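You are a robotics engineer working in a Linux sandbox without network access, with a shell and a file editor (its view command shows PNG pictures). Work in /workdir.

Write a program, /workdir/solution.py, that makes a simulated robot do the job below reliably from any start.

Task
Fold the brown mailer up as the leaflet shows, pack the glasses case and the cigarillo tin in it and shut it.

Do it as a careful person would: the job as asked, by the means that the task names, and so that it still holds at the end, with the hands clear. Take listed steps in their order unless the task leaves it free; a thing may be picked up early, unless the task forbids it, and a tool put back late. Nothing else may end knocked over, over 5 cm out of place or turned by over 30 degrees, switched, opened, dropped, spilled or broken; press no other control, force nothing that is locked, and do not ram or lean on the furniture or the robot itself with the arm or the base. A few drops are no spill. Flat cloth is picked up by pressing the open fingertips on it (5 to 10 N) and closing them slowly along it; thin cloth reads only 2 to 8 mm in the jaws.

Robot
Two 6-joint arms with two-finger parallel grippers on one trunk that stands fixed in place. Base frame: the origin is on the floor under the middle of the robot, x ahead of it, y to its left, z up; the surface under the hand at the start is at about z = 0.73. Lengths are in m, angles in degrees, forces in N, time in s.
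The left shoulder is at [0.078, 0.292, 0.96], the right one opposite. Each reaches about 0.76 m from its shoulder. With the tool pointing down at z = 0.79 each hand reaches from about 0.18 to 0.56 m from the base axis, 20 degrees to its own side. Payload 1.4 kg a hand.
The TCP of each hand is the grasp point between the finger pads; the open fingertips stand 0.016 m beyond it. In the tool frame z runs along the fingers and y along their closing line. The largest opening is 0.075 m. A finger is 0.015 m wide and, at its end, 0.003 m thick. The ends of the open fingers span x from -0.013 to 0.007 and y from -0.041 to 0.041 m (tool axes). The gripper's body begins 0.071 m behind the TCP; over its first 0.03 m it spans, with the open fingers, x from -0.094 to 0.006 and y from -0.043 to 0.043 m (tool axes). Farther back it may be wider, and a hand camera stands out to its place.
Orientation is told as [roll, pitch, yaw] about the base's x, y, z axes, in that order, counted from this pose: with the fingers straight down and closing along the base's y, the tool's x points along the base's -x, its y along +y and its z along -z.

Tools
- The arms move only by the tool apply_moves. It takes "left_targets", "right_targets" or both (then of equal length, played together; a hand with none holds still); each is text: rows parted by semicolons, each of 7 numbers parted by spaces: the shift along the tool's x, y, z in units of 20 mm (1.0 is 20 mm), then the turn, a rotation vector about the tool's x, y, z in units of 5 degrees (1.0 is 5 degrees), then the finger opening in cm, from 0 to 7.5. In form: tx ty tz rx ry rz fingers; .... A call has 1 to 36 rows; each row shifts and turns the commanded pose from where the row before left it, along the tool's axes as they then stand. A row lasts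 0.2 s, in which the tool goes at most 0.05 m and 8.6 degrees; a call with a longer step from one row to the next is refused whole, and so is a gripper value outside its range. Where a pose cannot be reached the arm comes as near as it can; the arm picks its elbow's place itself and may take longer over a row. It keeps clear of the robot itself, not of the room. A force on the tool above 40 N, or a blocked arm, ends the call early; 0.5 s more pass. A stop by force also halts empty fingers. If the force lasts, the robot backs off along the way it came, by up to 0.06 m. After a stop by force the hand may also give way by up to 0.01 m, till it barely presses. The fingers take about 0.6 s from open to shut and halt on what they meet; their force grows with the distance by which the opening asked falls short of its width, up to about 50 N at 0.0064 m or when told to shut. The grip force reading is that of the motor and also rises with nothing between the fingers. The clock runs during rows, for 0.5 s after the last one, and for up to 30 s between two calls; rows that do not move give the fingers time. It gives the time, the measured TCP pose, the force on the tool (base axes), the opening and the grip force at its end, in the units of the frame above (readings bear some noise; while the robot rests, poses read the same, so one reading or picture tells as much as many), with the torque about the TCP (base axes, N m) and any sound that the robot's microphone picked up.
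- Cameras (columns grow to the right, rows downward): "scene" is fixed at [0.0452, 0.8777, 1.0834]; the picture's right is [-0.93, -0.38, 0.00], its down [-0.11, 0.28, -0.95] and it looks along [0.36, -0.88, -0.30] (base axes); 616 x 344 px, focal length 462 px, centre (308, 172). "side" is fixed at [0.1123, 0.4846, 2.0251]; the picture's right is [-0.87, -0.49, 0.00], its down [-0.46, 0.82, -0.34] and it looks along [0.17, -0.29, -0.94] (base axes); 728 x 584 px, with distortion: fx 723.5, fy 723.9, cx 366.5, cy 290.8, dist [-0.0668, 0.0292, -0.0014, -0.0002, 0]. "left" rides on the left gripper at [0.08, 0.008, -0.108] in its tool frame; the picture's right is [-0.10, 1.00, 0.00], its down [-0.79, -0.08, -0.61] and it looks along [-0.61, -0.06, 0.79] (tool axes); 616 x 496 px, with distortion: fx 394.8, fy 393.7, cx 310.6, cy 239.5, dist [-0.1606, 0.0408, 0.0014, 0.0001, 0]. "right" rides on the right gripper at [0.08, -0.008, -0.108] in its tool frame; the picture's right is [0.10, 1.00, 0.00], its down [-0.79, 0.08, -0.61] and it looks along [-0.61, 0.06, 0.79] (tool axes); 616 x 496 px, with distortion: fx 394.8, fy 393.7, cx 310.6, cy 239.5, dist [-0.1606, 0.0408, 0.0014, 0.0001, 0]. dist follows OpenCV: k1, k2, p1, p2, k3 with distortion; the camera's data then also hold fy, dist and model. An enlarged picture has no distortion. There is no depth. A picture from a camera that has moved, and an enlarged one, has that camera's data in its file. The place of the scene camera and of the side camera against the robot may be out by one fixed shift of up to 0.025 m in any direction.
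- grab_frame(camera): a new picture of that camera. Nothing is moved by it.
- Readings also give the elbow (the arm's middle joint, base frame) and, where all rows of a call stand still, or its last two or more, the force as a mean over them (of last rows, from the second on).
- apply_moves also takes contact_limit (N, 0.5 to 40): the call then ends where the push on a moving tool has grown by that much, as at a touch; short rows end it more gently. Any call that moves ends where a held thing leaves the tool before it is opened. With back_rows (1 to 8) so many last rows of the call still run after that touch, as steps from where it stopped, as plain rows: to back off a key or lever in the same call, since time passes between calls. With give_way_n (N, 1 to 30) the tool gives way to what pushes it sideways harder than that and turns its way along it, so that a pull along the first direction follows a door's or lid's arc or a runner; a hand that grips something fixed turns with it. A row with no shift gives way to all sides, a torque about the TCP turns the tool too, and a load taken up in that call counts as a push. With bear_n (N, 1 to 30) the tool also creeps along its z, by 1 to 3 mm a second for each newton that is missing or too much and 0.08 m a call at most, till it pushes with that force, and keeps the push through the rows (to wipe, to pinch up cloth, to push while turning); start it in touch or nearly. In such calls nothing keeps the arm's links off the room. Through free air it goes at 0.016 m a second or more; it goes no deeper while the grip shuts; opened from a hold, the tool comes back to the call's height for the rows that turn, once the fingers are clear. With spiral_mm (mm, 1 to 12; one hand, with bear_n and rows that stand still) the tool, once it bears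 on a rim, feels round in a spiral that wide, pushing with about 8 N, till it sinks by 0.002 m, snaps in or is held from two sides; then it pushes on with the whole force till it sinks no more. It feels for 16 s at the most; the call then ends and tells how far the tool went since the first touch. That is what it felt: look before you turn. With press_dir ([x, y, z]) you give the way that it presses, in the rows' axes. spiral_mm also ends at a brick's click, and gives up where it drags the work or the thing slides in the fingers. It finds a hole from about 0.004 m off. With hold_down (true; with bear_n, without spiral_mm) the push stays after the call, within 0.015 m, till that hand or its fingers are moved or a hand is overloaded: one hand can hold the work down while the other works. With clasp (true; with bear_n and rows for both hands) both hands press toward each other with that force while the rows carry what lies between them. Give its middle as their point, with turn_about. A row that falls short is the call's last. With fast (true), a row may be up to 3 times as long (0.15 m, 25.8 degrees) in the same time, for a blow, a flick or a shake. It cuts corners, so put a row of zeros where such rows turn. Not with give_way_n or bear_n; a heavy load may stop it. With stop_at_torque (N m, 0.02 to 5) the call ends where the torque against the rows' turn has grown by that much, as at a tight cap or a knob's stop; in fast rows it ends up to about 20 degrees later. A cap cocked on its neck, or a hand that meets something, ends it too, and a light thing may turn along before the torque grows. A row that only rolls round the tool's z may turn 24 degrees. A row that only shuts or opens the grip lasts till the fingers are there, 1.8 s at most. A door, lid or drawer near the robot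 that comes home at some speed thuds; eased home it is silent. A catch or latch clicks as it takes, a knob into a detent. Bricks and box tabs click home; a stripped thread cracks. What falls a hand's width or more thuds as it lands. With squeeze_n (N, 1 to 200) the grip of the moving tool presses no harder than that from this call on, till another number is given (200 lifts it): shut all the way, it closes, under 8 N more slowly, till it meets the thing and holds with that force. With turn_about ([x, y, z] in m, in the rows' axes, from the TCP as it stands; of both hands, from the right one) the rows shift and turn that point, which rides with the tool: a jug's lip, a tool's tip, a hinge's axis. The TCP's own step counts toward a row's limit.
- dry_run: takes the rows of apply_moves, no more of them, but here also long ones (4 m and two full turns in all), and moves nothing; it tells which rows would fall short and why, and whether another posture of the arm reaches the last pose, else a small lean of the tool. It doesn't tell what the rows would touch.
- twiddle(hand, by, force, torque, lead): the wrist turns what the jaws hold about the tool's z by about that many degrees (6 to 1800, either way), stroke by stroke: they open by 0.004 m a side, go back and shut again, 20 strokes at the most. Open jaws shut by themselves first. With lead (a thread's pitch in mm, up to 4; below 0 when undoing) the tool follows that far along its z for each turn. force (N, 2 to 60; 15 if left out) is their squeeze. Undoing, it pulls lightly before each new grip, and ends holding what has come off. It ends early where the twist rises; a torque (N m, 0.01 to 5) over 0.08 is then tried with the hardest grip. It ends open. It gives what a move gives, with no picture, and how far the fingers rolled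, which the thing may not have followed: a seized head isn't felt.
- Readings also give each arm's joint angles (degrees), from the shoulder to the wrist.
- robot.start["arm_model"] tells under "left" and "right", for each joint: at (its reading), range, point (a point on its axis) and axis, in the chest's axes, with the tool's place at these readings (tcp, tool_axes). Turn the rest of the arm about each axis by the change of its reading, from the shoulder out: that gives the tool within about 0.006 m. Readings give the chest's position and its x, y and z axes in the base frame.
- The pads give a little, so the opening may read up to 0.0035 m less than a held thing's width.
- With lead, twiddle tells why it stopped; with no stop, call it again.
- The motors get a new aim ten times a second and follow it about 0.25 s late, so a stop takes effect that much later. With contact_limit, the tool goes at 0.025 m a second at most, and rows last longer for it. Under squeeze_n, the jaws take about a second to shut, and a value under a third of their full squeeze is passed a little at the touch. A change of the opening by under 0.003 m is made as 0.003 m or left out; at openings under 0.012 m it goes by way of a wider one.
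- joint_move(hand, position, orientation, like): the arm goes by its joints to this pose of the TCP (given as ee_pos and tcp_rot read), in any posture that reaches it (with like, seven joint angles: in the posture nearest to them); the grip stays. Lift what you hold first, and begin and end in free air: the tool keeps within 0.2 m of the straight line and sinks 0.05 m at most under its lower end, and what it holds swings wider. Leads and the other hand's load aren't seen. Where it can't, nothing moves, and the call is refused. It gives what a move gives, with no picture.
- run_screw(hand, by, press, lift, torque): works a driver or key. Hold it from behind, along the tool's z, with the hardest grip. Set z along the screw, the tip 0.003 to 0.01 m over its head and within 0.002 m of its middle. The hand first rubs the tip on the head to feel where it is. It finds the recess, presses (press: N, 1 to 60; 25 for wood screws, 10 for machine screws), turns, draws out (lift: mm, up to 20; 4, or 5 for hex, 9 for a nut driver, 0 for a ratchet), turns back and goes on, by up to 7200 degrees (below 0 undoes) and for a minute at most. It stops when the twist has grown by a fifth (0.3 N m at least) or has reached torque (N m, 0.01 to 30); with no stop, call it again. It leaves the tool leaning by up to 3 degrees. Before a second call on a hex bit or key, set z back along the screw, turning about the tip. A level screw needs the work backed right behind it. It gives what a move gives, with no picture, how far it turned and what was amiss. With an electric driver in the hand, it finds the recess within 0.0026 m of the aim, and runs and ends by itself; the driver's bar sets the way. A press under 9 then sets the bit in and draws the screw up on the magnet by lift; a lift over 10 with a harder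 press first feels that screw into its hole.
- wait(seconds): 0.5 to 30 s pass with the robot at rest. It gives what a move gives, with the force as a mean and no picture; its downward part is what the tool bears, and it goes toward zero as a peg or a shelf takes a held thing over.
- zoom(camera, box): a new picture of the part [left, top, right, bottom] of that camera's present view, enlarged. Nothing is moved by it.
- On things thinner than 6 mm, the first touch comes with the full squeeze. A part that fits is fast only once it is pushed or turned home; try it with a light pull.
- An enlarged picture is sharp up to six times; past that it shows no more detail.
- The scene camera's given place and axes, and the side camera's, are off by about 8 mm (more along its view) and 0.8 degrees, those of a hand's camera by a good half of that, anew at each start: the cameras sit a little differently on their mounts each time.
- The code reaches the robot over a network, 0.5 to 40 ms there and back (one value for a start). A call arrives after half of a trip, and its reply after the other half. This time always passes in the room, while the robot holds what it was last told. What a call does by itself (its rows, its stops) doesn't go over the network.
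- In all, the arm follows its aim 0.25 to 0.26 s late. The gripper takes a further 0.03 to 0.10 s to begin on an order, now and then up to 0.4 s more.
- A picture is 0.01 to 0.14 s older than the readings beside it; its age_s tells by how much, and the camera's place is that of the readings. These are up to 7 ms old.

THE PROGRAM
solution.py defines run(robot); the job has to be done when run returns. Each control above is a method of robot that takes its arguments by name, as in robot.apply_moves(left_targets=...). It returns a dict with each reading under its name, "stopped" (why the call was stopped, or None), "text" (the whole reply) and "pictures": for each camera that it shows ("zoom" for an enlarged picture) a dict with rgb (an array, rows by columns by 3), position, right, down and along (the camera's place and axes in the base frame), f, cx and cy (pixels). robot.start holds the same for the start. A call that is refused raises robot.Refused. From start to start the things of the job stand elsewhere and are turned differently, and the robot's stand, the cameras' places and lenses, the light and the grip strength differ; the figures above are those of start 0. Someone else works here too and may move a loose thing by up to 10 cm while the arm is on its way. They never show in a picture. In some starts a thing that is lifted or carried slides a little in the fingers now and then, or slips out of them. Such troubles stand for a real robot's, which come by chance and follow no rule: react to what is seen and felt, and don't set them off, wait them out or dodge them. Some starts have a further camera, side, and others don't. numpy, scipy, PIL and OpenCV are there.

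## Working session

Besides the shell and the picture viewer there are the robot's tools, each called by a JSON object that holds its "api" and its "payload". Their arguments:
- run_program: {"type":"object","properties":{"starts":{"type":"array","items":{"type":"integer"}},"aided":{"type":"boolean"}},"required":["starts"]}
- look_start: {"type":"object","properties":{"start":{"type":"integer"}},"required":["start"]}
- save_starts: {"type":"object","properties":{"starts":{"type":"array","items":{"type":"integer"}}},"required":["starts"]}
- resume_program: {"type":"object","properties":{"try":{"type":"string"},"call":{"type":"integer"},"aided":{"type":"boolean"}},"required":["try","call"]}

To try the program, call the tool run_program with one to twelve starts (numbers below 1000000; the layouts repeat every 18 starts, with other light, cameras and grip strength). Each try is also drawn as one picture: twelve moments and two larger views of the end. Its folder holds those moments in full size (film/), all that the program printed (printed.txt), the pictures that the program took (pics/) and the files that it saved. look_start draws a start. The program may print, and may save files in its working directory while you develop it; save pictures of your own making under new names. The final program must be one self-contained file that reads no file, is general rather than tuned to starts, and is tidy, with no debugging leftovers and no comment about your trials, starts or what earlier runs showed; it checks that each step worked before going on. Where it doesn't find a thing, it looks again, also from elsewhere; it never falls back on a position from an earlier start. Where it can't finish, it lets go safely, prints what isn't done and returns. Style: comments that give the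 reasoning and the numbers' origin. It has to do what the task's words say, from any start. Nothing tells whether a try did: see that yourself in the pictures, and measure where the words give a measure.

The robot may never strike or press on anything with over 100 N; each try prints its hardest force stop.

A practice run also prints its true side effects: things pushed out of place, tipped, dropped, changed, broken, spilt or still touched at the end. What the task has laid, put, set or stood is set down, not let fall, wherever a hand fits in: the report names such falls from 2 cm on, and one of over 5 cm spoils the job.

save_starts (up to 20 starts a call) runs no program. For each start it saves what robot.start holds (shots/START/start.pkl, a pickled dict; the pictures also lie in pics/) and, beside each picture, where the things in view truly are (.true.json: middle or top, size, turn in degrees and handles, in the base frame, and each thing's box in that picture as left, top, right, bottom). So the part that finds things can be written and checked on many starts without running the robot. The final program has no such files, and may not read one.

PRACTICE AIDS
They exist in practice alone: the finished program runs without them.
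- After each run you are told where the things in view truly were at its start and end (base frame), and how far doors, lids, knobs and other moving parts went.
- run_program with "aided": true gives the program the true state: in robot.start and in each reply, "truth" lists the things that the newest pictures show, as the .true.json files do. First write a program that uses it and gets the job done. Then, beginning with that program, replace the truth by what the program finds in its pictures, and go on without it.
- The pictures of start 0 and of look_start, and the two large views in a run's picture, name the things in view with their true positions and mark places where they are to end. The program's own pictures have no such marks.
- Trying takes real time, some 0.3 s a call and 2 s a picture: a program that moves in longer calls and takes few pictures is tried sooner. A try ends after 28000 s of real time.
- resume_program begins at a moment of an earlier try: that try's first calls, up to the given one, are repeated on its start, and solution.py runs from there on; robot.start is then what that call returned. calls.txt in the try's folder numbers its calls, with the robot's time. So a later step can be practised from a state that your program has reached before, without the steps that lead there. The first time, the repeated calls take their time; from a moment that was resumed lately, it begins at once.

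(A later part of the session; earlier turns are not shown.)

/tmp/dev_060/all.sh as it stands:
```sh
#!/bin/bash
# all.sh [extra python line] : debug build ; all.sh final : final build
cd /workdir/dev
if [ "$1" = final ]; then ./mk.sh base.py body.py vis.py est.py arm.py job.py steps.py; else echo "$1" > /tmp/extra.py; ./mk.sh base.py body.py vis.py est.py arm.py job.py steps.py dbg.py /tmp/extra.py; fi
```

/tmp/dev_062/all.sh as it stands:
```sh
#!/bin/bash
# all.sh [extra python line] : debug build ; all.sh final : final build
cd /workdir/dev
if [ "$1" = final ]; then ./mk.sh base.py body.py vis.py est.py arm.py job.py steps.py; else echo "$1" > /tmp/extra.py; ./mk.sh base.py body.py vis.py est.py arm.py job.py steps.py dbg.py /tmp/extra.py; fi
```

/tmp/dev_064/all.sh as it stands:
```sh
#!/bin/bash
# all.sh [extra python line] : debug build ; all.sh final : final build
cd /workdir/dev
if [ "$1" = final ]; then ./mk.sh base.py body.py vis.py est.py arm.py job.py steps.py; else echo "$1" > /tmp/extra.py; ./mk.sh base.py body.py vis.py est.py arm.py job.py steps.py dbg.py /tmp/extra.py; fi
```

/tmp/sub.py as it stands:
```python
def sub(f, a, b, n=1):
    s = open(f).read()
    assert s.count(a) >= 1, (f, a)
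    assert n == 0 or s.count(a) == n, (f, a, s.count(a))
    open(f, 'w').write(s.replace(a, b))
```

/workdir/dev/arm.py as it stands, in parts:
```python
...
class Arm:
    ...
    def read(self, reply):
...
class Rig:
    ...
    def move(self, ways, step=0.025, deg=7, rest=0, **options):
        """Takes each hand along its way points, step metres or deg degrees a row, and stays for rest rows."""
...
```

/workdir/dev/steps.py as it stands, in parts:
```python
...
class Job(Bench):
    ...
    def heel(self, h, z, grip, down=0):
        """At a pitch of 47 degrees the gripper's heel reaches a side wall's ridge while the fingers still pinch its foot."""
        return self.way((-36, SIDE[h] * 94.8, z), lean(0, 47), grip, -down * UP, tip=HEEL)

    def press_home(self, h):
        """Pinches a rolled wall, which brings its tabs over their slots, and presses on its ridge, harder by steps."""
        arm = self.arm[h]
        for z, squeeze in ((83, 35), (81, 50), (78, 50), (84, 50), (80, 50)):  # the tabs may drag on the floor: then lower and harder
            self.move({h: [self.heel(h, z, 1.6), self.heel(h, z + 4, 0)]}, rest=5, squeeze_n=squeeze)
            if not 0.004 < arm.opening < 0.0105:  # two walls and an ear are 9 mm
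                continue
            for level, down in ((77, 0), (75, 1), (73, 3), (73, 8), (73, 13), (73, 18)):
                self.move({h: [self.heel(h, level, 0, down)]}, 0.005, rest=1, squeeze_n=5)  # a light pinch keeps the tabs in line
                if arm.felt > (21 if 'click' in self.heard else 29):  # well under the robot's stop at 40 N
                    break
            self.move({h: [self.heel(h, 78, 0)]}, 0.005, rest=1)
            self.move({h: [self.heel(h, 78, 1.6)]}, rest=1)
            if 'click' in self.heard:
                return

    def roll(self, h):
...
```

```bash
cd /workdir/dev && cat > /tmp/e3.py <<'EOF'
exec(open('/tmp/sub.py').read())
sub('steps.py', """            self.move({h: [self.heel(h, 78, 0)]}, 0.005, rest=1)
            self.move({h: [self.heel(h, 78, 1.6)]}, rest=1)
            if 'click' in self.heard:
                return
""", """            home = 'click' in self.heard  # tabs that click only as the hand lets go are pressed once more
            self.move({h: [self.heel(h, 78, 0)]}, 0.005, rest=1)
            self.move({h: [self.heel(h, 78, 1.6)]}, rest=1)
            if home:
                return
""")
EOF
python3 /tmp/e3.py && ./all.sh 'FIX=False' && cd .. && python3 -c "import ast;ast.parse(open('solution.py').read())" && wc solution.py
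```

```text
  2209  16410 120289 solution.py
```

{"api": "run_program", "payload": {"starts": [90,91,92,94,98,99,100,101,102,104,107,109], "aided": true}}

```text
start 90: the program ran to its end; ended at 755 s after 482 calls; force stops 0; side effects: none; picture: runs/066_start90/film.png
truly, at the start (base frame, m): brown mailer middle [0.273, 0.217, 0.731], turned -105.0 degrees; glasses case middle [0.31, -0.233, 0.748], turned -9.0 degrees; brown mailer inside top [0.277, 0.216, 0.733], turned -105.0 degrees; cigarillo tin middle [0.324, -0.147, 0.747], turned -9.0 degrees; brown mailer right inner wall middle [0.219, 0.017, 0.731], turned to 0.0 degrees (shut 90.0, open 0.0); brown mailer right wall top middle [0.229, 0.053, 0.731], turned to 0.0 degrees (shut 90.0, open 0.0); brown mailer right outer wall middle [0.239, 0.089, 0.731], turned to -0.0 degrees (shut 90.0, open 0.0); brown mailer right back ear middle [0.33, 0.076, 0.731], turned to 0.0 degrees (shut 90.0, open 0.0); brown mailer back wall middle [0.363, 0.193, 0.731], turned to -0.0 degrees (shut 90.0, open 0.0); brown mailer left outer wall middle [0.308, 0.345, 0.731], turned to -0.0 degrees (shut 90.0, open 0.0); brown mailer left back ear middle [0.394, 0.31, 0.731], turned to 0.0 degrees (shut 90.0, open 0.0); grey parts board middle [0.317, -0.191, 0.734], turned -9.0 degrees; brown mailer front wall middle [0.184, 0.241, 0.731], turned to 0.0 degrees (shut 90.0, open 0.0); brown mailer left wall top middle [0.318, 0.381, 0.731], turned to 0.0 degrees (shut 90.0, open 0.0); brown mailer right lid wing middle [0.422, 0.06, 0.731], turned to 0.0 degrees (shut 90.0, open 0.0); brown mailer left front ear middle [0.217, 0.358, 0.731], turned to -0.0 degrees (shut 90.0, open 0.0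)
truly, at the end (base frame, m): brown mailer middle [0.383, 0.171, 0.731], turned -88.0 degrees; glasses case middle [0.389, 0.172, 0.743], turned 93.0 degrees; brown mailer inside top [0.387, 0.172, 0.733], turned -88.0 degrees; cigarillo tin middle [0.384, 0.171, 0.763], turned 93.0 degrees; grey parts board middle [0.317, -0.191, 0.734], turned -9.0 degrees; brown mailer left wall top middle [0.379, 0.267, 0.8], turned to 87.5 degrees (shut 90.0, open 0.0); brown mailer left front ear middle [0.346, 0.265, 0.764], turned to 89.5 degrees (shut 90.0, open 0.0); brown mailer left outer wall middle [0.378, 0.27, 0.766], turned to 89.6 degrees (shut 90.0, open 0.0); brown mailer left inner wall middle [0.379, 0.263, 0.766], turned to 91.9 degrees (shut 90.0, open 0.0); brown mailer left lid wing middle [0.38, 0.255, 0.772], turned to 98.4 degrees (shut 90.0, open 0.0); brown mailer left back ear middle [0.411, 0.268, 0.764], turned to 89.5 degrees (shut 90.0, open 0.0); brown mailer lid middle [0.383, 0.171, 0.797], turned to 91.5 degrees (shut 90.0, open 0.0); brown mailer front wall middle [0.323, 0.169, 0.765], turned to 89.4 degrees (shut 90.0, open 0.0); brown mailer tuck flap middle [0.326, 0.169, 0.764], turned to 88.1 degrees (shut 90.0, open 0.0); brown mailer back wall middle [0.441, 0.174, 0.766], turned to 90.8 degrees (shut 90.0, open 0.0); brown mailer right wall top middle [0.387, 0.076, 0.8], turned to 88.9 degrees (shut 90.0, open 0.0)
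truly, parts that move: brown mailer right inner wall turns from 90 (shut) to 0 (open) degrees: 0 at the start, 0 to 110.6 on the way, 90.5 at the end; brown mailer right wall top turns from 90 (shut) to 0 (open) degrees: 0 at the start, 0 to 98.3 on the way, 88.9 at the end; brown mailer right outer wall turns from 90 (shut) to 0 (open) degrees: -0 at the start, -0 to 90.3 on the way, 89.6 at the end; brown mailer right back ear turns from 90 (shut) to 0 (open) degrees: 0 at the start, 0 to 155.3 on the way, 89.5 at the end; brown mailer back wall turns from 90 (shut) to 0 (open) degrees: -0 at the start, -0 to 92.3 on the way, 90.8 at the end; brown mailer left outer wall turns from 90 (shut) to 0 (open) degrees: -0 at the start, -0 to 89.8 on the way, 89.6 at the end; brown mailer left back ear turns from 90 (shut) to 0 (open) degrees: 0 at the start, 0 to 154.2 on the way, 89.5 at the end; brown mailer front wall turns from 90 (shut) to 0 (open) degrees: 0 at the start, 0 to 150 on the way, 89.4 at the end
END 755 s

start 91: the program ran to its end; ended at 823 s after 536 calls; force stops 0; side effects: none; picture: runs/066_start91/film.png
truly, at the start (base frame, m): brown mailer middle [0.31, 0.297, 0.731], turned -62.0 degrees; glasses case middle [0.345, -0.119, 0.748], turned 66.0 degrees; brown mailer inside top [0.313, 0.299, 0.733], turned -62.0 degrees; cigarillo tin middle [0.265, -0.083, 0.747], turned 66.0 degrees; brown mailer front wall middle [0.228, 0.253, 0.731], turned to 0.0 degrees (shut 90.0, open 0.0); brown mailer left outer wall middle [0.247, 0.413, 0.731], turned to -0.0 degrees (shut 90.0, open 0.0); brown mailer left front ear middle [0.172, 0.36, 0.731], turned to -0.0 degrees (shut 90.0, open 0.0); brown mailer back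 wall middle [0.392, 0.341, 0.731], turned to -0.0 degrees (shut 90.0, open 0.0); brown mailer left wall top middle [0.229, 0.446, 0.731], turned to 0.0 degrees (shut 90.0, open 0.0); grey parts board middle [0.306, -0.101, 0.734], turned 66.0 degrees; brown mailer left back ear middle [0.333, 0.447, 0.731], turned to 0.0 degrees (shut 90.0, open 0.0); brown mailer right outer wall middle [0.373, 0.18, 0.731], turned to -0.0 degrees (shut 90.0, open 0.0); brown mailer right front ear middle [0.287, 0.146, 0.731], turned to -0.0 degrees (shut 90.0, open 0.0); brown mailer left inner wall middle [0.212, 0.479, 0.731], turned to 0.0 degrees (shut 90.0, open 0.0); brown mailer right back ear middle [0.448, 0.233, 0.731], turned to 0.0 degrees (shut 90.0, open 0.0); brown mailer right wall top middle [0.39, 0.147, 0.731], turned to 0.0 degrees (shut 90.0, open 0.0)
truly, at the end (base frame, m): brown mailer middle [0.378, 0.169, 0.731], turned -87.0 degrees; glasses case middle [0.386, 0.17, 0.743], turned 93.0 degrees; cigarillo tin middle [0.387, 0.169, 0.763], turned 93.0 degrees; brown mailer left wall top middle [0.373, 0.265, 0.8], turned to 89.3 degrees (shut 90.0, open 0.0); brown mailer left front ear middle [0.34, 0.263, 0.764], turned to 89.5 degrees (shut 90.0, open 0.0); brown mailer left outer wall middle [0.373, 0.268, 0.766], turned to 89.6 degrees (shut 90.0, open 0.0); brown mailer left inner wall middle [0.373, 0.261, 0.766], turned to 90.1 degrees (shut 90.0, open 0.0); brown mailer left lid wing middle [0.375, 0.253, 0.772], turned to 97.6 degrees (shut 90.0, open 0.0); grey parts board middle [0.306, -0.101, 0.734], turned 66.0 degrees; brown mailer left back ear middle [0.405, 0.266, 0.764], turned to 89.5 degrees (shut 90.0, open 0.0); brown mailer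 lid middle [0.378, 0.17, 0.797], turned to 91.4 degrees (shut 90.0, open 0.0); brown mailer front wall middle [0.319, 0.167, 0.765], turned to 89.4 degrees (shut 90.0, open 0.0); brown mailer tuck flap middle [0.322, 0.167, 0.764], turned to 88.2 degrees (shut 90.0, open 0.0); brown mailer back wall middle [0.436, 0.172, 0.766], turned to 90.9 degrees (shut 90.0, open 0.0); brown mailer right wall top middle [0.382, 0.074, 0.8], turned to 87.7 degrees (shut 90.0, open 0.0); brown mailer right front ear middle [0.35, 0.073, 0.764], turned to 89.5 degrees (shut 90.0, open 0.0)
truly, parts that move: brown mailer front wall turns from 90 (shut) to 0 (open) degrees: 0 at the start, 0 to 147.2 on the way, 89.4 at the end; brown mailer left outer wall turns from 90 (shut) to 0 (open) degrees: -0 at the start, -0 to 90.3 on the way, 89.6 at the end; brown mailer left front ear turns from 90 (shut) to 0 (open) degrees: -0 at the start, -24.4 to 152.2 on the way, 89.5 at the end; brown mailer back wall turns from 90 (shut) to 0 (open) degrees: -0 at the start, -0 to 91.4 on the way, 90.9 at the end; brown mailer left wall top turns from 90 (shut) to 0 (open) degrees: 0 at the start, 0 to 99 on the way, 89.3 at the end; brown mailer left back ear turns from 90 (shut) to 0 (open) degrees: 0 at the start, 0 to 153.2 on the way, 89.5 at the end; brown mailer right outer wall turns from 90 (shut) to 0 (open) degrees: -0 at the start, -0 to 90.4 on the way, 89.6 at the end; brown mailer right front ear turns from 90 (shut) to 0 (open) degrees: -0 at the start, -28.3 to 152.6 on the way, 89.5 at the end
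 59.6 #44 TROUBLE the panel did not come up
END 822 s

start 92: the program ran to its end; ended at 780 s after 507 calls; force stops 0; side effects: none; picture: runs/066_start92/film.png
truly, at the start (base frame, m): brown mailer middle [0.346, 0.14, 0.731], turned -106.0 degrees; glasses case middle [0.405, -0.208, 0.748], turned -117.0 degrees; brown mailer inside top [0.35, 0.138, 0.733], turned -106.0 degrees; cigarillo tin middle [0.483, -0.248, 0.747], turned -117.0 degrees; brown mailer front wall middle [0.257, 0.165, 0.731], turned to 0.0 degrees (shut 90.0, open 0.0); brown mailer right outer wall middle [0.309, 0.012, 0.731], turned to -0.0 degrees (shut 90.0, open 0.0); brown mailer right front ear middle [0.224, 0.048, 0.731], turned to -0.0 degrees (shut 90.0, open 0.0); brown mailer back wall middle [0.435, 0.114, 0.731], turned to -0.0 degrees (shut 90.0, open 0.0); brown mailer right wall top middle [0.299, -0.024, 0.731], turned to 0.0 degrees (shut 90.0, open 0.0); brown mailer right back ear middle [0.4, -0.002, 0.731], turned to 0.0 degrees (shut 90.0, open 0.0); brown mailer left outer wall middle [0.383, 0.267, 0.731], turned to -0.0 degrees (shut 90.0, open 0.0); brown mailer left front ear middle [0.291, 0.281, 0.731], turned to -0.0 degrees (shut 90.0, open 0.0); brown mailer left back ear middle [0.468, 0.231, 0.731], turned to 0.0 degrees (shut 90.0, open 0.0); brown mailer right inner wall middle [0.289, -0.059, 0.731], turned to 0.0 degrees (shut 90.0, open 0.0); brown mailer left wall top middle [0.393, 0.303, 0.731], turned to 0.0 degrees (shut 90.0, open 0.0); brown mailer lid middle [0.523, 0.088, 0.731], turned to -0.0 degrees (shut 90.0, open 0.0)
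truly, at the end (base frame, m): brown mailer middle [0.375, 0.175, 0.731], turned -89.0 degrees; glasses case middle [0.381, 0.178, 0.743], turned -88.0 degrees; brown mailer inside top [0.379, 0.175, 0.733], turned -89.0 degrees; cigarillo tin middle [0.379, 0.174, 0.763], turned -88.0 degrees; brown mailer left wall top middle [0.373, 0.27, 0.8], turned to 86.8 degrees (shut 90.0, open 0.0); brown mailer left front ear middle [0.34, 0.269, 0.764], turned to 89.5 degrees (shut 90.0, open 0.0); brown mailer left outer wall middle [0.373, 0.273, 0.766], turned to 89.6 degrees (shut 90.0, open 0.0); brown mailer left inner wall middle [0.373, 0.266, 0.766], turned to 92.6 degrees (shut 90.0, open 0.0); brown mailer left lid wing middle [0.375, 0.258, 0.772], turned to 97.6 degrees (shut 90.0, open 0.0); brown mailer left back ear middle [0.406, 0.27, 0.764], turned to 89.5 degrees (shut 90.0, open 0.0); grey parts board middle [0.443, -0.228, 0.734], turned -117.0 degrees; brown mailer lid middle [0.376, 0.175, 0.797], turned to 91.5 degrees (shut 90.0, open 0.0); brown mailer front wall middle [0.316, 0.174, 0.765], turned to 89.4 degrees (shut 90.0, open 0.0); brown mailer tuck flap middle [0.319, 0.174, 0.764], turned to 88.1 degrees (shut 90.0, open 0.0); brown mailer back wall middle [0.434, 0.176, 0.766], turned to 90.8 degrees (shut 90.0, open 0.0); brown mailer right wall top middle [0.377, 0.08, 0.8], turned to 88.0 degrees (shut 90.0, open 0.0)
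truly, parts that move: brown mailer front wall turns from 90 (shut) to 0 (open) degrees: 0 at the start, 0 to 150.1 on the way, 89.4 at the end; brown mailer right outer wall turns from 90 (shut) to 0 (open) degrees: -0 at the start, -0 to 90.4 on the way, 89.6 at the end; brown mailer right front ear turns from 90 (shut) to 0 (open) degrees: -0 at the start, -40.7 to 153.1 on the way, 89.5 at the end; brown mailer back wall turns from 90 (shut) to 0 (open) degrees: -0 at the start, -0 to 90.8 on the way, 90.8 at the end; brown mailer right wall top turns from 90 (shut) to 0 (open) degrees: 0 at the start, 0 to 99 on the way, 88 at the end; brown mailer right back ear turns from 90 (shut) to 0 (open) degrees: 0 at the start, 0 to 154.9 on the way, 89.5 at the end; brown mailer left outer wall turns from 90 (shut) to 0 (open) degrees: -0 at the start, -0 to 89.8 on the way, 89.6 at the end; brown mailer left front ear turns from 90 (shut) to 0 (open) degrees: -0 at the start, -35.8 to 152 on the way, 89.5 at the end
171.3 #120 TROUBLE the panel did not come up
696.0 #467 TROUBLE the right hand has slipped off
END 780 s

start 94: the program ran to its end; ended at 738 s after 473 calls; force stops 0; side effects: none; picture: runs/066_start94/film.png
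truly, at the start (base frame, m): brown mailer middle [0.401, 0.142, 0.731], turned -122.0 degrees; glasses case middle [0.486, -0.202, 0.748], turned 176.0 degrees; brown mailer inside top [0.405, 0.14, 0.733], turned -122.0 degrees; cigarillo tin middle [0.479, -0.29, 0.747], turned 176.0 degrees; brown mailer front wall middle [0.323, 0.191, 0.731], turned to 0.0 degrees (shut 90.0, open 0.0); brown mailer right front ear middle [0.259, 0.088, 0.731], turned to -0.0 degrees (shut 90.0, open 0.0); brown mailer right outer wall middle [0.331, 0.029, 0.731], turned to -0.0 degrees (shut 90.0, open 0.0); brown mailer right wall top middle [0.311, -0.002, 0.731], turned to 0.0 degrees (shut 90.0, open 0.0); brown mailer left front ear middle [0.388, 0.293, 0.731], turned to -0.0 degrees (shut 90.0, open 0.0); brown mailer right inner wall middle [0.292, -0.033, 0.731], turned to 0.0 degrees (shut 90.0, open 0.0); brown mailer back wall middle [0.48, 0.092, 0.731], turned to -0.0 degrees (shut 90.0, open 0.0); brown mailer left outer wall middle [0.472, 0.254, 0.731], turned to -0.0 degrees (shut 90.0, open 0.0); brown mailer right back ear middle [0.414, -0.01, 0.731], turned to 0.0 degrees (shut 90.0, open 0.0); brown mailer left wall top middle [0.491, 0.286, 0.731], turned to 0.0 degrees (shut 90.0, open 0.0); brown mailer left back ear middle [0.543, 0.196, 0.731], turned to 0.0 degrees (shut 90.0, open 0.0); brown mailer left inner wall middle [0.511, 0.317, 0.731], turned to 0.0 degrees (shut 90.0, open 0.0)
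truly, at the end (base frame, m): brown mailer middle [0.384, 0.169, 0.731], turned -89.0 degrees; glasses case middle [0.389, 0.173, 0.743], turned -88.0 degrees; cigarillo tin middle [0.387, 0.168, 0.763], turned -88.0 degrees; brown mailer left wall top middle [0.382, 0.264, 0.8], turned to 85.8 degrees (shut 90.0, open 0.0); brown mailer left front ear middle [0.349, 0.263, 0.764], turned to 89.5 degrees (shut 90.0, open 0.0); brown mailer left outer wall middle [0.382, 0.267, 0.766], turned to 89.6 degrees (shut 90.0, open 0.0); brown mailer left inner wall middle [0.382, 0.26, 0.767], turned to 93.6 degrees (shut 90.0, open 0.0); brown mailer left lid wing middle [0.383, 0.252, 0.772], turned to 98.1 degrees (shut 90.0, open 0.0); brown mailer left back ear middle [0.414, 0.264, 0.764], turned to 89.5 degrees (shut 90.0, open 0.0); grey parts board middle [0.482, -0.245, 0.734], turned 176.0 degrees; brown mailer lid middle [0.385, 0.169, 0.797], turned to 91.5 degrees (shut 90.0, open 0.0); brown mailer front wall middle [0.325, 0.167, 0.765], turned to 89.3 degrees (shut 90.0, open 0.0); brown mailer tuck flap middle [0.328, 0.167, 0.764], turned to 88.1 degrees (shut 90.0, open 0.0); brown mailer back wall middle [0.442, 0.17, 0.766], turned to 90.8 degrees (shut 90.0, open 0.0); brown mailer right wall top middle [0.386, 0.073, 0.8], turned to 88.4 degrees (shut 90.0, open 0.0); brown mailer right front ear middle [0.353, 0.073, 0.764], turned to 89.5 degrees (shut 90.0, open 0.0)
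truly, parts that move: brown mailer front wall turns from 90 (shut) to 0 (open) degrees: 0 at the start, 0 to 150 on the way, 89.3 at the end; brown mailer right front ear turns from 90 (shut) to 0 (open) degrees: -0 at the start, -40.2 to 153.5 on the way, 89.5 at the end; brown mailer right outer wall turns from 90 (shut) to 0 (open) degrees: -0 at the start, -0.1 to 90.4 on the way, 89.6 at the end; brown mailer right wall top turns from 90 (shut) to 0 (open) degrees: 0 at the start, 0 to 100.2 on the way, 88.4 at the end; brown mailer left front ear turns from 90 (shut) to 0 (open) degrees: -0 at the start, -35.8 to 152.6 on the way, 89.5 at the end; brown mailer right inner wall turns from 90 (shut) to 0 (open) degrees: 0 at the start, -0.7 to 108.1 on the way, 91 at the end; brown mailer back wall turns from 90 (shut) to 0 (open) degrees: -0 at the start, -0.9 to 90.8 on the way, 90.8 at the end; brown mailer left outer wall turns from 90 (shut) to 0 (open) degrees: -0 at the start, -0 to 90 on the way, 89.6 at the end
END 738 s

start 98: the program ran to its end; ended at 867 s after 530 calls; force stops 0; side effects: none; picture: runs/066_start98/film.png
truly, at the start (base frame, m): brown mailer middle [0.428, 0.015, 0.731], turned -116.0 degrees; glasses case middle [0.537, -0.331, 0.748], turned 76.0 degrees; brown mailer inside top [0.431, 0.013, 0.733], turned -116.0 degrees; cigarillo tin middle [0.452, -0.31, 0.747], turned 76.0 degrees; brown mailer left front ear middle [0.399, 0.164, 0.731], turned to -0.0 degrees (shut 90.0, open 0.0); brown mailer left inner wall middle [0.518, 0.2, 0.731], turned to 0.0 degrees (shut 90.0, open 0.0); brown mailer left wall top middle [0.502, 0.167, 0.731], turned to 0.0 degrees (shut 90.0, open 0.0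); brown mailer left outer wall middle [0.486, 0.134, 0.731], turned to -0.0 degrees (shut 90.0, open 0.0); yellow napkin middle [0.587, 0.742, 0.753], its own corners [[0.574, 0.752, 0.737], [0.623, 0.677, 0.735], [0.592, 0.706, 0.776], [0.6, 0.794, 0.735]], 15% lying open; grey parts board middle [0.496, -0.321, 0.734], turned 76.0 degrees; white linen tub middle [0.6, 0.745, 0.745], turned -90.0 degrees; brown mailer right inner wall middle [0.337, -0.171, 0.731], turned to 0.0 degrees (shut 90.0, open 0.0); brown mailer front wall middle [0.344, 0.055, 0.731], turned to 0.0 degrees (shut 90.0, open 0.0)
truly, at the end (base frame, m): brown mailer middle [0.38, 0.161, 0.731], turned -89.0 degrees; glasses case middle [0.386, 0.163, 0.743], turned 91.0 degrees; brown mailer inside top [0.384, 0.161, 0.733], turned -89.0 degrees; cigarillo tin middle [0.384, 0.166, 0.763], turned 91.0 degrees; brown mailer left wall top middle [0.378, 0.257, 0.8], turned to 87.5 degrees (shut 90.0, open 0.0); brown mailer left front ear middle [0.346, 0.256, 0.764], turned to 89.5 degrees (shut 90.0, open 0.0); brown mailer left outer wall middle [0.378, 0.26, 0.766], turned to 89.6 degrees (shut 90.0, open 0.0); brown mailer left inner wall middle [0.379, 0.253, 0.766], turned to 91.9 degrees (shut 90.0, open 0.0); brown mailer left lid wing middle [0.38, 0.245, 0.772], turned to 97.5 degrees (shut 90.0, open 0.0); brown mailer left back ear middle [0.411, 0.257, 0.764], turned to 89.5 degrees (shut 90.0, open 0.0); grey parts board middle [0.496, -0.321, 0.734], turned 76.0 degrees; brown mailer lid middle [0.38, 0.161, 0.797], turned to 91.4 degrees (shut 90.0, open 0.0); brown mailer front wall middle [0.32, 0.161, 0.765], turned to 89.4 degrees (shut 90.0, open 0.0); brown mailer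 tuck flap middle [0.324, 0.161, 0.764], turned to 88.2 degrees (shut 90.0, open 0.0); brown mailer back wall middle [0.438, 0.162, 0.766], turned to 90.8 degrees (shut 90.0, open 0.0); brown mailer right wall top middle [0.381, 0.066, 0.8], turned to 82.2 degrees (shut 90.0, open 0.0)
truly, parts that move: brown mailer left front ear turns from 90 (shut) to 0 (open) degrees: -0 at the start, -19.9 to 152.9 on the way, 89.5 at the end; brown mailer left inner wall turns from 90 (shut) to 0 (open) degrees: 0 at the start, 0 to 107.3 on the way, 91.9 at the end; brown mailer left wall top turns from 90 (shut) to 0 (open) degrees: 0 at the start, 0 to 96.3 on the way, 87.5 at the end; brown mailer left outer wall turns from 90 (shut) to 0 (open) degrees: -0 at the start, -0 to 90.1 on the way, 89.6 at the end; brown mailer right inner wall turns from 90 (shut) to 0 (open) degrees: 0 at the start, 0 to 110.1 on the way, 97.1 at the end; brown mailer front wall turns from 90 (shut) to 0 (open) degrees: 0 at the start, 0 to 145.5 on the way, 89.4 at the end; brown mailer right wall top turns from 90 (shut) to 0 (open) degrees: 0 at the start, 0 to 93.6 on the way, 82.2 at the end; brown mailer right outer wall turns from 90 (shut) to 0 (open) degrees: -0 at the start, -0.1 to 90.4 on the way, 89.6 at the end
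630.9 #411 TROUBLE the mailer is not where it was
687.9 #443 TROUBLE the mailer is not where it was
END 867 s

start 99: the program ran to its end; ended at 741 s after 479 calls; force stops 0; side effects: none; picture: runs/066_start99/film.png
truly, at the start (base frame, m): brown mailer middle [0.404, 0.283, 0.731], turned -102.0 degrees; glasses case middle [0.397, -0.123, 0.748], turned -107.0 degrees; brown mailer inside top [0.408, 0.282, 0.733], turned -102.0 degrees; cigarillo tin middle [0.481, -0.149, 0.747], turned -107.0 degrees; brown mailer front wall middle [0.313, 0.302, 0.731], turned to 0.0 degrees (shut 90.0, open 0.0); brown mailer left front ear middle [0.34, 0.421, 0.731], turned to -0.0 degrees (shut 90.0, open 0.0); brown mailer left outer wall middle [0.432, 0.412, 0.731], turned to -0.0 degrees (shut 90.0, open 0.0); brown mailer left wall top middle [0.44, 0.449, 0.731], turned to 0.0 degrees (shut 90.0, open 0.0); brown mailer back wall middle [0.495, 0.263, 0.731], turned to -0.0 degrees (shut 90.0, open 0.0); brown mailer left back ear middle [0.519, 0.382, 0.731], turned to 0.0 degrees (shut 90.0, open 0.0); brown mailer right front ear middle [0.289, 0.184, 0.731], turned to -0.0 degrees (shut 90.0, open 0.0); brown mailer left inner wall middle [0.448, 0.485, 0.731], turned to 0.0 degrees (shut 90.0, open 0.0); brown mailer right outer wall middle [0.376, 0.153, 0.731], turned to -0.0 degrees (shut 90.0, open 0.0); brown mailer right back ear middle [0.468, 0.145, 0.731], turned to 0.0 degrees (shut 90.0, open 0.0); brown mailer right wall top middle [0.368, 0.117, 0.731], turned to 0.0 degrees (shut 90.0, open 0.0); brown mailer lid middle [0.584, 0.244, 0.731], turned to -0.0 degrees (shut 90.0, open 0.0)
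truly, at the end (base frame, m): brown mailer middle [0.378, 0.172, 0.731], turned -89.0 degrees; glasses case middle [0.386, 0.171, 0.743], turned -88.0 degrees; brown mailer inside top [0.382, 0.172, 0.733], turned -89.0 degrees; cigarillo tin middle [0.386, 0.172, 0.763], turned -87.0 degrees; brown mailer left wall top middle [0.376, 0.268, 0.8], turned to 89.5 degrees (shut 90.0, open 0.0); brown mailer left front ear middle [0.343, 0.267, 0.764], turned to 89.5 degrees (shut 90.0, open 0.0); brown mailer left outer wall middle [0.376, 0.271, 0.766], turned to 89.6 degrees (shut 90.0, open 0.0); brown mailer left inner wall middle [0.376, 0.264, 0.766], turned to 89.9 degrees (shut 90.0, open 0.0); brown mailer left lid wing middle [0.378, 0.256, 0.772], turned to 97.6 degrees (shut 90.0, open 0.0); brown mailer left back ear middle [0.408, 0.268, 0.764], turned to 89.5 degrees (shut 90.0, open 0.0); grey parts board middle [0.439, -0.135, 0.734], turned -107.0 degrees; brown mailer lid middle [0.379, 0.172, 0.797], turned to 91.3 degrees (shut 90.0, open 0.0); brown mailer front wall middle [0.319, 0.171, 0.765], turned to 89.3 degrees (shut 90.0, open 0.0); brown mailer tuck flap middle [0.322, 0.171, 0.764], turned to 88.3 degrees (shut 90.0, open 0.0); brown mailer back wall middle [0.437, 0.174, 0.766], turned to 91.0 degrees (shut 90.0, open 0.0); brown mailer right wall top middle [0.38, 0.077, 0.8], turned to 86.9 degrees (shut 90.0, open 0.0)
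truly, parts that move: brown mailer front wall turns from 90 (shut) to 0 (open) degrees: 0 at the start, 0 to 145.9 on the way, 89.3 at the end; brown mailer left front ear turns from 90 (shut) to 0 (open) degrees: -0 at the start, -20.7 to 152.4 on the way, 89.5 at the end; brown mailer left outer wall turns from 90 (shut) to 0 (open) degrees: -0 at the start, -0 to 90.2 on the way, 89.6 at the end; brown mailer left wall top turns from 90 (shut) to 0 (open) degrees: 0 at the start, 0 to 98.3 on the way, 89.5 at the end; brown mailer back wall turns from 90 (shut) to 0 (open) degrees: -0 at the start, -0.4 to 91 on the way, 91 at the end; brown mailer left back ear turns from 90 (shut) to 0 (open) degrees: 0 at the start, 0 to 153.8 on the way, 89.5 at the end; brown mailer right front ear turns from 90 (shut) to 0 (open) degrees: -0 at the start, -25.9 to 152.4 on the way, 89.5 at the end; brown mailer left inner wall turns from 90 (shut) to 0 (open) degrees: 0 at the start, 0 to 107.6 on the way, 89.9 at the end
END 741 s

start 100: the program ran to its end; ended at 432 s after 271 calls; force stops 1, the hardest at 40 N; side effects: parcel is still touched; picture: runs/066_start100/film.png
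truly, at the start (base frame, m): brown mailer middle [0.325, 0.233, 0.731], turned -101.0 degrees; glasses case middle [0.433, -0.188, 0.748], turned -106.0 degrees; brown mailer inside top [0.329, 0.232, 0.733], turned -101.0 degrees; cigarillo tin middle [0.518, -0.212, 0.747], turned -106.0 degrees; brown mailer right outer wall middle [0.299, 0.103, 0.731], turned to -0.0 degrees (shut 90.0, open 0.0); brown mailer right front ear middle [0.211, 0.132, 0.731], turned to -0.0 degrees (shut 90.0, open 0.0); brown mailer right wall top middle [0.292, 0.066, 0.731], turned to 0.0 degrees (shut 90.0, open 0.0); brown mailer front wall middle [0.234, 0.251, 0.731], turned to 0.0 degrees (shut 90.0, open 0.0); brown mailer right back ear middle [0.391, 0.096, 0.731], turned to 0.0 degrees (shut 90.0, open 0.0); brown mailer right inner wall middle [0.285, 0.03, 0.731], turned to 0.0 degrees (shut 90.0, open 0.0); brown mailer back wall middle [0.416, 0.215, 0.731], turned to -0.0 degrees (shut 90.0, open 0.0); brown mailer right lid wing middle [0.484, 0.087, 0.731], turned to 0.0 degrees (shut 90.0, open 0.0); brown mailer left outer wall middle [0.351, 0.363, 0.731], turned to -0.0 degrees (shut 90.0, open 0.0); brown mailer left front ear middle [0.258, 0.37, 0.731], turned to -0.0 degrees (shut 90.0, open 0.0); brown mailer lid middle [0.506, 0.197, 0.731], turned to -0.0 degrees (shut 90.0, open 0.0); brown mailer left back ear middle [0.438, 0.334, 0.731], turned to 0.0 degrees (shut 90.0, open 0.0)
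truly, at the end (base frame, m): brown mailer middle [0.36, 0.189, 0.731], turned -84.0 degrees; glasses case middle [0.433, -0.188, 0.748], turned -106.0 degrees; brown mailer inside top [0.364, 0.19, 0.733], turned -84.0 degrees; cigarillo tin middle [0.518, -0.212, 0.747], turned -106.0 degrees; brown mailer left back ear middle [0.431, 0.293, 0.767], turned to 87.9 degrees (shut 90.0, open 0.0); brown mailer front wall middle [0.3, 0.183, 0.765], turned to 87.5 degrees (shut 90.0, open 0.0); brown mailer right front ear middle [0.337, 0.089, 0.765], turned to 85.7 degrees (shut 90.0, open 0.0); brown mailer left outer wall middle [0.347, 0.318, 0.746], turned to 24.5 degrees (shut 90.0, open 0.0); brown mailer left lid wing middle [0.525, 0.32, 0.774], turned to 0.1 degrees (shut 90.0, open 0.0); brown mailer right outer wall middle [0.373, 0.069, 0.757], turned to 48.5 degrees (shut 90.0, open 0.0); brown mailer back wall middle [0.451, 0.199, 0.743], turned to 19.8 degrees (shut 90.0, open 0.0); brown mailer left wall top middle [0.343, 0.35, 0.763], turned to 39.7 degrees (shut 90.0, open 0.0); brown mailer left inner wall middle [0.342, 0.364, 0.797], turned to 3.5 degrees (shut 90.0, open 0.0); brown mailer left front ear middle [0.316, 0.282, 0.765], turned to 84.9 degrees (shut 90.0, open 0.0); brown mailer right wall top middle [0.376, 0.048, 0.786], turned to 54.4 degrees (shut 90.0, open 0.0); brown mailer right back ear middle [0.451, 0.103, 0.767], turned to 89.1 degrees (shut 90.0, open 0.0)
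truly, parts that move: brown mailer right outer wall turns from 90 (shut) to 0 (open) degrees: -0 at the start, -0 to 90.4 on the way, 48.5 at the end; brown mailer right front ear turns from 90 (shut) to 0 (open) degrees: -0 at the start, -31 to 153.2 on the way, 85.7 at the end; brown mailer right wall top turns from 90 (shut) to 0 (open) degrees: 0 at the start, 0 to 100.4 on the way, 54.4 at the end; brown mailer front wall turns from 90 (shut) to 0 (open) degrees: 0 at the start, 0 to 147.8 on the way, 87.5 at the end; brown mailer right back ear turns from 90 (shut) to 0 (open) degrees: 0 at the start, 0 to 157.5 on the way, 89.1 at the end; brown mailer right inner wall turns from 90 (shut) to 0 (open) degrees: 0 at the start, 0 to 18.3 on the way, 6.5 at the end; brown mailer back wall turns from 90 (shut) to 0 (open) degrees: -0 at the start, -0 to 57 on the way, 19.8 at the end; brown mailer right lid wing turns from 90 (shut) to 0 (open) degrees: 0 at the start, 0 to 0 on the way, 0 at the end
419.5 #259 TROUBLE the left arm cannot reach [0.5 0.3 0.8]
422.3 #262 TROUBLE stopped in row 4 (right hand): the force on the tool passed its limit at 40 N (the reading
425.4 #264 TROUBLE the left arm cannot reach [0.4 0.3 0.8]
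427.3 #266 TROUBLE the left arm cannot reach [0.4 0.3 0.8]
429.2 #268 TROUBLE the left arm cannot reach [0.4 0.3 0.8]
Not done: raise the back wall and roll the right side (the left arm cannot reach [0.4 0.3 0.8]).
The hands could not be parked (the left arm cannot reach [0.4 0.3 0.8]).
END 432 s

start 101: the program ran to its end; ended at 878 s after 551 calls; force stops 0; side effects: none; picture: runs/066_start101/film.png
truly, at the start (base frame, m): brown mailer middle [0.306, 0.027, 0.731], turned -104.0 degrees; glasses case middle [0.404, -0.417, 0.748], turned -29.0 degrees; brown mailer inside top [0.31, 0.026, 0.733], turned -104.0 degrees; cigarillo tin middle [0.446, -0.34, 0.747], turned -29.0 degrees; brown mailer front wall middle [0.216, 0.049, 0.731], turned to 0.0 degrees (shut 90.0, open 0.0); brown mailer right outer wall middle [0.275, -0.102, 0.731], turned to -0.0 degrees (shut 90.0, open 0.0); brown mailer back wall middle [0.397, 0.005, 0.731], turned to -0.0 degrees (shut 90.0, open 0.0); brown mailer right front ear middle [0.189, -0.069, 0.731], turned to -0.0 degrees (shut 90.0, open 0.0); brown mailer right inner wall middle [0.258, -0.174, 0.731], turned to 0.0 degrees (shut 90.0, open 0.0); grey parts board middle [0.424, -0.38, 0.734], turned -29.0 degrees; brown mailer right wall top middle [0.266, -0.138, 0.731], turned to 0.0 degrees (shut 90.0, open 0.0); brown mailer right back ear middle [0.367, -0.113, 0.731], turned to 0.0 degrees (shut 90.0, open 0.0); brown mailer left outer wall middle [0.338, 0.156, 0.731], turned to -0.0 degrees (shut 90.0, open 0.0); brown mailer left front ear middle [0.246, 0.166, 0.731], turned to -0.0 degrees (shut 90.0, open 0.0); brown mailer left back ear middle [0.424, 0.123, 0.731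], turned to 0.0 degrees (shut 90.0, open 0.0); brown mailer right lid wing middle [0.459, -0.126, 0.731], turned to 0.0 degrees (shut 90.0, open 0.0)
truly, at the end (base frame, m): brown mailer middle [0.375, 0.181, 0.731], turned -91.0 degrees; glasses case middle [0.384, 0.18, 0.743], turned 89.0 degrees; brown mailer inside top [0.379, 0.18, 0.733], turned -91.0 degrees; cigarillo tin middle [0.385, 0.181, 0.763], turned 89.0 degrees; brown mailer left wall top middle [0.377, 0.276, 0.8], turned to 84.6 degrees (shut 90.0, open 0.0); brown mailer left front ear middle [0.344, 0.276, 0.764], turned to 89.5 degrees (shut 90.0, open 0.0); brown mailer left outer wall middle [0.377, 0.279, 0.766], turned to 89.6 degrees (shut 90.0, open 0.0); brown mailer left inner wall middle [0.377, 0.272, 0.767], turned to 94.8 degrees (shut 90.0, open 0.0); brown mailer left lid wing middle [0.378, 0.264, 0.772], turned to 97.8 degrees (shut 90.0, open 0.0); brown mailer left back ear middle [0.409, 0.275, 0.764], turned to 89.5 degrees (shut 90.0, open 0.0); grey parts board middle [0.424, -0.38, 0.734], turned -29.0 degrees; brown mailer lid middle [0.376, 0.181, 0.797], turned to 91.5 degrees (shut 90.0, open 0.0); brown mailer front wall middle [0.316, 0.182, 0.765], turned to 89.4 degrees (shut 90.0, open 0.0); brown mailer tuck flap middle [0.319, 0.182, 0.764], turned to 88.2 degrees (shut 90.0, open 0.0); brown mailer back wall middle [0.434, 0.179, 0.766], turned to 90.8 degrees (shut 90.0, open 0.0); brown mailer right wall top middle [0.374, 0.085, 0.8], turned to 87.0 degrees (shut 90.0, open 0.0)
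truly, parts that move: brown mailer front wall turns from 90 (shut) to 0 (open) degrees: 0 at the start, 0 to 147.2 on the way, 89.4 at the end; brown mailer right outer wall turns from 90 (shut) to 0 (open) degrees: -0 at the start, -0.1 to 90.4 on the way, 89.6 at the end; brown mailer back wall turns from 90 (shut) to 0 (open) degrees: -0 at the start, -0.7 to 90.8 on the way, 90.8 at the end; brown mailer right front ear turns from 90 (shut) to 0 (open) degrees: -0 at the start, -27.9 to 152.4 on the way, 89.5 at the end; brown mailer right inner wall turns from 90 (shut) to 0 (open) degrees: 0 at the start, -0.7 to 112.3 on the way, 92.3 at the end; brown mailer right wall top turns from 90 (shut) to 0 (open) degrees: 0 at the start, 0 to 90.1 on the way, 87 at the end; brown mailer right back ear turns from 90 (shut) to 0 (open) degrees: 0 at the start, 0 to 153.2 on the way, 89.5 at the end; brown mailer left outer wall turns from 90 (shut) to 0 (open) degrees: -0 at the start, -0 to 90 on the way, 89.6 at the end
796.0 #512 TROUBLE the right hand has slipped off
END 878 s

start 102: the program ran to its end; ended at 760 s after 491 calls; force stops 0; side effects: none; picture: runs/066_start102/film.png
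truly, at the start (base frame, m): brown mailer middle [0.449, 0.151, 0.731], turned -64.0 degrees; glasses case middle [0.588, -0.322, 0.748], turned 140.0 degrees; brown mailer inside top [0.453, 0.152, 0.733], turned -64.0 degrees; cigarillo tin middle [0.532, -0.39, 0.747], turned 140.0 degrees; brown mailer left inner wall middle [0.36, 0.337, 0.731], turned to 0.0 degrees (shut 90.0, open 0.0); brown mailer left wall top middle [0.375, 0.304, 0.731], turned to 0.0 degrees (shut 90.0, open 0.0); brown mailer left outer wall middle [0.392, 0.27, 0.731], turned to -0.0 degrees (shut 90.0, open 0.0); brown mailer left back ear middle [0.479, 0.3, 0.731], turned to 0.0 degrees (shut 90.0, open 0.0); brown mailer left lid wing middle [0.567, 0.332, 0.731], turned to 0.0 degrees (shut 90.0, open 0.0); brown mailer left front ear middle [0.314, 0.22, 0.731], turned to -0.0 degrees (shut 90.0, open 0.0); yellow napkin middle [0.587, 0.692, 0.753], its own corners [[0.574, 0.702, 0.737], [0.623, 0.627, 0.735], [0.592, 0.656, 0.776], [0.6, 0.744, 0.735]], 15% lying open; white linen tub middle [0.6, 0.695, 0.745], turned -90.0 degrees; brown mailer back wall middle [0.533, 0.191, 0.731], turned to -0.0 degrees (shut 90.0, open 0.0); brown mailer lid middle [0.615, 0.23, 0.731], turned to -0.0 degrees (shut 90.0, open 0.0); grey parts board middle [0.561, -0.355, 0.734], turned 140.0 degrees; brown mailer front wall middle [0.365, 0.11, 0.731], turned to 0.0 degrees (shut 90.0, open 0.0)
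truly, at the end (base frame, m): brown mailer middle [0.382, 0.16, 0.731], turned -88.0 degrees; glasses case middle [0.389, 0.162, 0.743], turned -88.0 degrees; brown mailer inside top [0.386, 0.16, 0.733], turned -88.0 degrees; cigarillo tin middle [0.39, 0.158, 0.763], turned -88.0 degrees; brown mailer left wall top middle [0.379, 0.255, 0.8], turned to 83.0 degrees (shut 90.0, open 0.0); brown mailer left front ear middle [0.346, 0.254, 0.764], turned to 89.5 degrees (shut 90.0, open 0.0); brown mailer left outer wall middle [0.379, 0.259, 0.766], turned to 89.6 degrees (shut 90.0, open 0.0); brown mailer left inner wall middle [0.38, 0.251, 0.767], turned to 96.3 degrees (shut 90.0, open 0.0); brown mailer left lid wing middle [0.381, 0.244, 0.772], turned to 97.7 degrees (shut 90.0, open 0.0); brown mailer left back ear middle [0.411, 0.256, 0.764], turned to 89.5 degrees (shut 90.0, open 0.0); brown mailer lid middle [0.382, 0.16, 0.797], turned to 91.3 degrees (shut 90.0, open 0.0); brown mailer front wall middle [0.323, 0.158, 0.765], turned to 89.3 degrees (shut 90.0, open 0.0); brown mailer tuck flap middle [0.326, 0.158, 0.764], turned to 88.4 degrees (shut 90.0, open 0.0); brown mailer back wall middle [0.44, 0.162, 0.766], turned to 91.0 degrees (shut 90.0, open 0.0); grey parts board middle [0.561, -0.355, 0.734], turned 140.0 degrees; brown mailer right wall top middle [0.385, 0.065, 0.8], turned to 80.3 degrees (shut 90.0, open 0.0)
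truly, parts that move: brown mailer left inner wall turns from 90 (shut) to 0 (open) degrees: 0 at the start, 0 to 108.3 on the way, 96.3 at the end; brown mailer left wall top turns from 90 (shut) to 0 (open) degrees: 0 at the start, 0 to 83.2 on the way, 83 at the end; brown mailer left outer wall turns from 90 (shut) to 0 (open) degrees: -0 at the start, -0 to 90 on the way, 89.6 at the end; brown mailer left back ear turns from 90 (shut) to 0 (open) degrees: 0 at the start, 0 to 155.9 on the way, 89.5 at the end; brown mailer left lid wing turns from 90 (shut) to 0 (open) degrees: 0 at the start, 0 to 172 on the way, 97.7 at the end; brown mailer left front ear turns from 90 (shut) to 0 (open) degrees: -0 at the start, -35.5 to 152.8 on the way, 89.5 at the end; brown mailer back wall turns from 90 (shut) to 0 (open) degrees: -0 at the start, -0.6 to 91.1 on the way, 91 at the end; brown mailer lid turns from 90 (shut) to 0 (open) degrees: -0 at the start, -1 to 91.3 on the way, 91.3 at the end
END 760 s

start 104: the program ran to its end; ended at 739 s after 465 calls; force stops 0; side effects: none; picture: runs/066_start104/film.png
truly, at the start (base frame, m): brown mailer middle [0.443, 0.123, 0.731], turned -68.0 degrees; glasses case middle [0.541, -0.22, 0.748], turned 153.0 degrees; brown mailer inside top [0.447, 0.125, 0.733], turned -68.0 degrees; cigarillo tin middle [0.501, -0.298, 0.747], turned 153.0 degrees; brown mailer front wall middle [0.357, 0.088, 0.731], turned to 0.0 degrees (shut 90.0, open 0.0); brown mailer left front ear middle [0.313, 0.201, 0.731], turned to -0.0 degrees (shut 90.0, open 0.0); brown mailer right front ear middle [0.404, -0.024, 0.731], turned to -0.0 degrees (shut 90.0, open 0.0); brown mailer left outer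 wall middle [0.393, 0.246, 0.731], turned to -0.0 degrees (shut 90.0, open 0.0); brown mailer right outer wall middle [0.493, 0.0, 0.731], turned to -0.0 degrees (shut 90.0, open 0.0); brown mailer left wall top middle [0.379, 0.281, 0.731], turned to 0.0 degrees (shut 90.0, open 0.0); brown mailer right wall top middle [0.507, -0.034, 0.731], turned to 0.0 degrees (shut 90.0, open 0.0); brown mailer back wall middle [0.529, 0.158, 0.731], turned to -0.0 degrees (shut 90.0, open 0.0); brown mailer left inner wall middle [0.365, 0.315, 0.731], turned to 0.0 degrees (shut 90.0, open 0.0); brown mailer left back ear middle [0.482, 0.27, 0.731], turned to 0.0 degrees (shut 90.0, open 0.0); brown mailer right inner wall middle [0.521, -0.068, 0.731], turned to 0.0 degrees (shut 90.0, open 0.0); brown mailer right back ear middle [0.573, 0.045, 0.731], turned to 0.0 degrees (shut 90.0, open 0.0)
truly, at the end (base frame, m): brown mailer middle [0.381, 0.187, 0.731], turned -89.0 degrees; glasses case middle [0.39, 0.19, 0.743], turned -87.0 degrees; brown mailer inside top [0.385, 0.187, 0.733], turned -89.0 degrees; cigarillo tin middle [0.389, 0.189, 0.763], turned -89.0 degrees; brown mailer left wall top middle [0.38, 0.282, 0.8], turned to 89.1 degrees (shut 90.0, open 0.0); brown mailer left front ear middle [0.347, 0.281, 0.764], turned to 89.5 degrees (shut 90.0, open 0.0); brown mailer left outer wall middle [0.38, 0.285, 0.766], turned to 89.6 degrees (shut 90.0, open 0.0); brown mailer left inner wall middle [0.38, 0.278, 0.766], turned to 90.3 degrees (shut 90.0, open 0.0); brown mailer left lid wing middle [0.382, 0.27, 0.772], turned to 97.7 degrees (shut 90.0, open 0.0); brown mailer left back ear middle [0.412, 0.282, 0.764], turned to 89.5 degrees (shut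 90.0, open 0.0); brown mailer lid middle [0.382, 0.187, 0.797], turned to 91.4 degrees (shut 90.0, open 0.0); brown mailer front wall middle [0.322, 0.186, 0.765], turned to 89.4 degrees (shut 90.0, open 0.0); brown mailer tuck flap middle [0.325, 0.186, 0.764], turned to 88.2 degrees (shut 90.0, open 0.0); grey parts board middle [0.521, -0.258, 0.734], turned 153.0 degrees; brown mailer back wall middle [0.44, 0.187, 0.766], turned to 90.8 degrees (shut 90.0, open 0.0); brown mailer right wall top middle [0.382, 0.091, 0.8], turned to 89.7 degrees (shut 90.0, open 0.0)
truly, parts that move: brown mailer front wall turns from 90 (shut) to 0 (open) degrees: 0 at the start, 0 to 149.8 on the way, 89.4 at the end; brown mailer left front ear turns from 90 (shut) to 0 (open) degrees: -0 at the start, -35.4 to 152.5 on the way, 89.5 at the end; brown mailer right front ear turns from 90 (shut) to 0 (open) degrees: -0 at the start, -39.5 to 153.5 on the way, 89.5 at the end; brown mailer left outer wall turns from 90 (shut) to 0 (open) degrees: -0 at the start, -0 to 90 on the way, 89.6 at the end; brown mailer right outer wall turns from 90 (shut) to 0 (open) degrees: -0 at the start, -0 to 90.4 on the way, 89.6 at the end; brown mailer left wall top turns from 90 (shut) to 0 (open) degrees: 0 at the start, 0 to 98.6 on the way, 89.1 at the end; brown mailer right wall top turns from 90 (shut) to 0 (open) degrees: 0 at the start, 0 to 98.8 on the way, 89.7 at the end; brown mailer back wall turns from 90 (shut) to 0 (open) degrees: -0 at the start, -0.2 to 92.1 on the way, 90.8 at the end
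END 739 s

start 107: the program ran to its end; ended at 730 s after 465 calls; force stops 0; side effects: none; picture: runs/066_start107/film.png
truly, at the start (base frame, m): brown mailer middle [0.463, 0.17, 0.731], turned -124.0 degrees; glasses case middle [0.438, -0.151, 0.748], turned -149.0 degrees; brown mailer inside top [0.466, 0.168, 0.733], turned -124.0 degrees; cigarillo tin middle [0.483, -0.226, 0.747], turned -149.0 degrees; brown mailer front wall middle [0.385, 0.221, 0.731], turned to 0.0 degrees (shut 90.0, open 0.0); brown mailer right front ear middle [0.319, 0.12, 0.731], turned to -0.0 degrees (shut 90.0, open 0.0); brown mailer right outer wall middle [0.389, 0.06, 0.731], turned to -0.0 degrees (shut 90.0, open 0.0); brown mailer left front ear middle [0.453, 0.322, 0.731], turned to -0.0 degrees (shut 90.0, open 0.0); brown mailer right wall top middle [0.369, 0.029, 0.731], turned to 0.0 degrees (shut 90.0, open 0.0); brown mailer right inner wall middle [0.348, -0.002, 0.731], turned to 0.0 degrees (shut 90.0, open 0.0); brown mailer left outer wall middle [0.536, 0.281, 0.731], turned to -0.0 degrees (shut 90.0, open 0.0); brown mailer back wall middle [0.54, 0.119, 0.731], turned to -0.0 degrees (shut 90.0, open 0.0); brown mailer right back ear middle [0.472, 0.018, 0.731], turned to 0.0 degrees (shut 90.0, open 0.0); brown mailer left wall top middle [0.557, 0.312, 0.731], turned to 0.0 degrees (shut 90.0, open 0.0); brown mailer left back ear middle [0.606, 0.22, 0.731], turned to 0.0 degrees (shut 90.0, open 0.0); brown mailer left inner wall middle [0.577, 0.342, 0.731], turned to 0.0 degrees (shut 90.0, open 0.0)
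truly, at the end (base frame, m): brown mailer middle [0.381, 0.179, 0.731], turned -90.0 degrees; glasses case middle [0.388, 0.179, 0.743], turned -89.0 degrees; brown mailer inside top [0.385, 0.179, 0.733], turned -90.0 degrees; cigarillo tin middle [0.388, 0.181, 0.763], turned -90.0 degrees; brown mailer left wall top middle [0.381, 0.275, 0.8], turned to 85.5 degrees (shut 90.0, open 0.0); brown mailer left front ear middle [0.348, 0.274, 0.764], turned to 89.5 degrees (shut 90.0, open 0.0); brown mailer left outer wall middle [0.381, 0.278, 0.766], turned to 89.6 degrees (shut 90.0, open 0.0); brown mailer left inner wall middle [0.381, 0.271, 0.767], turned to 93.8 degrees (shut 90.0, open 0.0); brown mailer left lid wing middle [0.382, 0.263, 0.772], turned to 97.5 degrees (shut 90.0, open 0.0); brown mailer left back ear middle [0.413, 0.275, 0.764], turned to 89.5 degrees (shut 90.0, open 0.0); grey parts board middle [0.46, -0.188, 0.734], turned -149.0 degrees; brown mailer lid middle [0.382, 0.179, 0.797], turned to 91.4 degrees (shut 90.0, open 0.0); brown mailer front wall middle [0.322, 0.179, 0.765], turned to 89.4 degrees (shut 90.0, open 0.0); brown mailer tuck flap middle [0.325, 0.179, 0.764], turned to 88.2 degrees (shut 90.0, open 0.0); brown mailer back wall middle [0.44, 0.18, 0.766], turned to 90.8 degrees (shut 90.0, open 0.0); brown mailer right wall top middle [0.382, 0.084, 0.8], turned to 88.7 degrees (shut 90.0, open 0.0)
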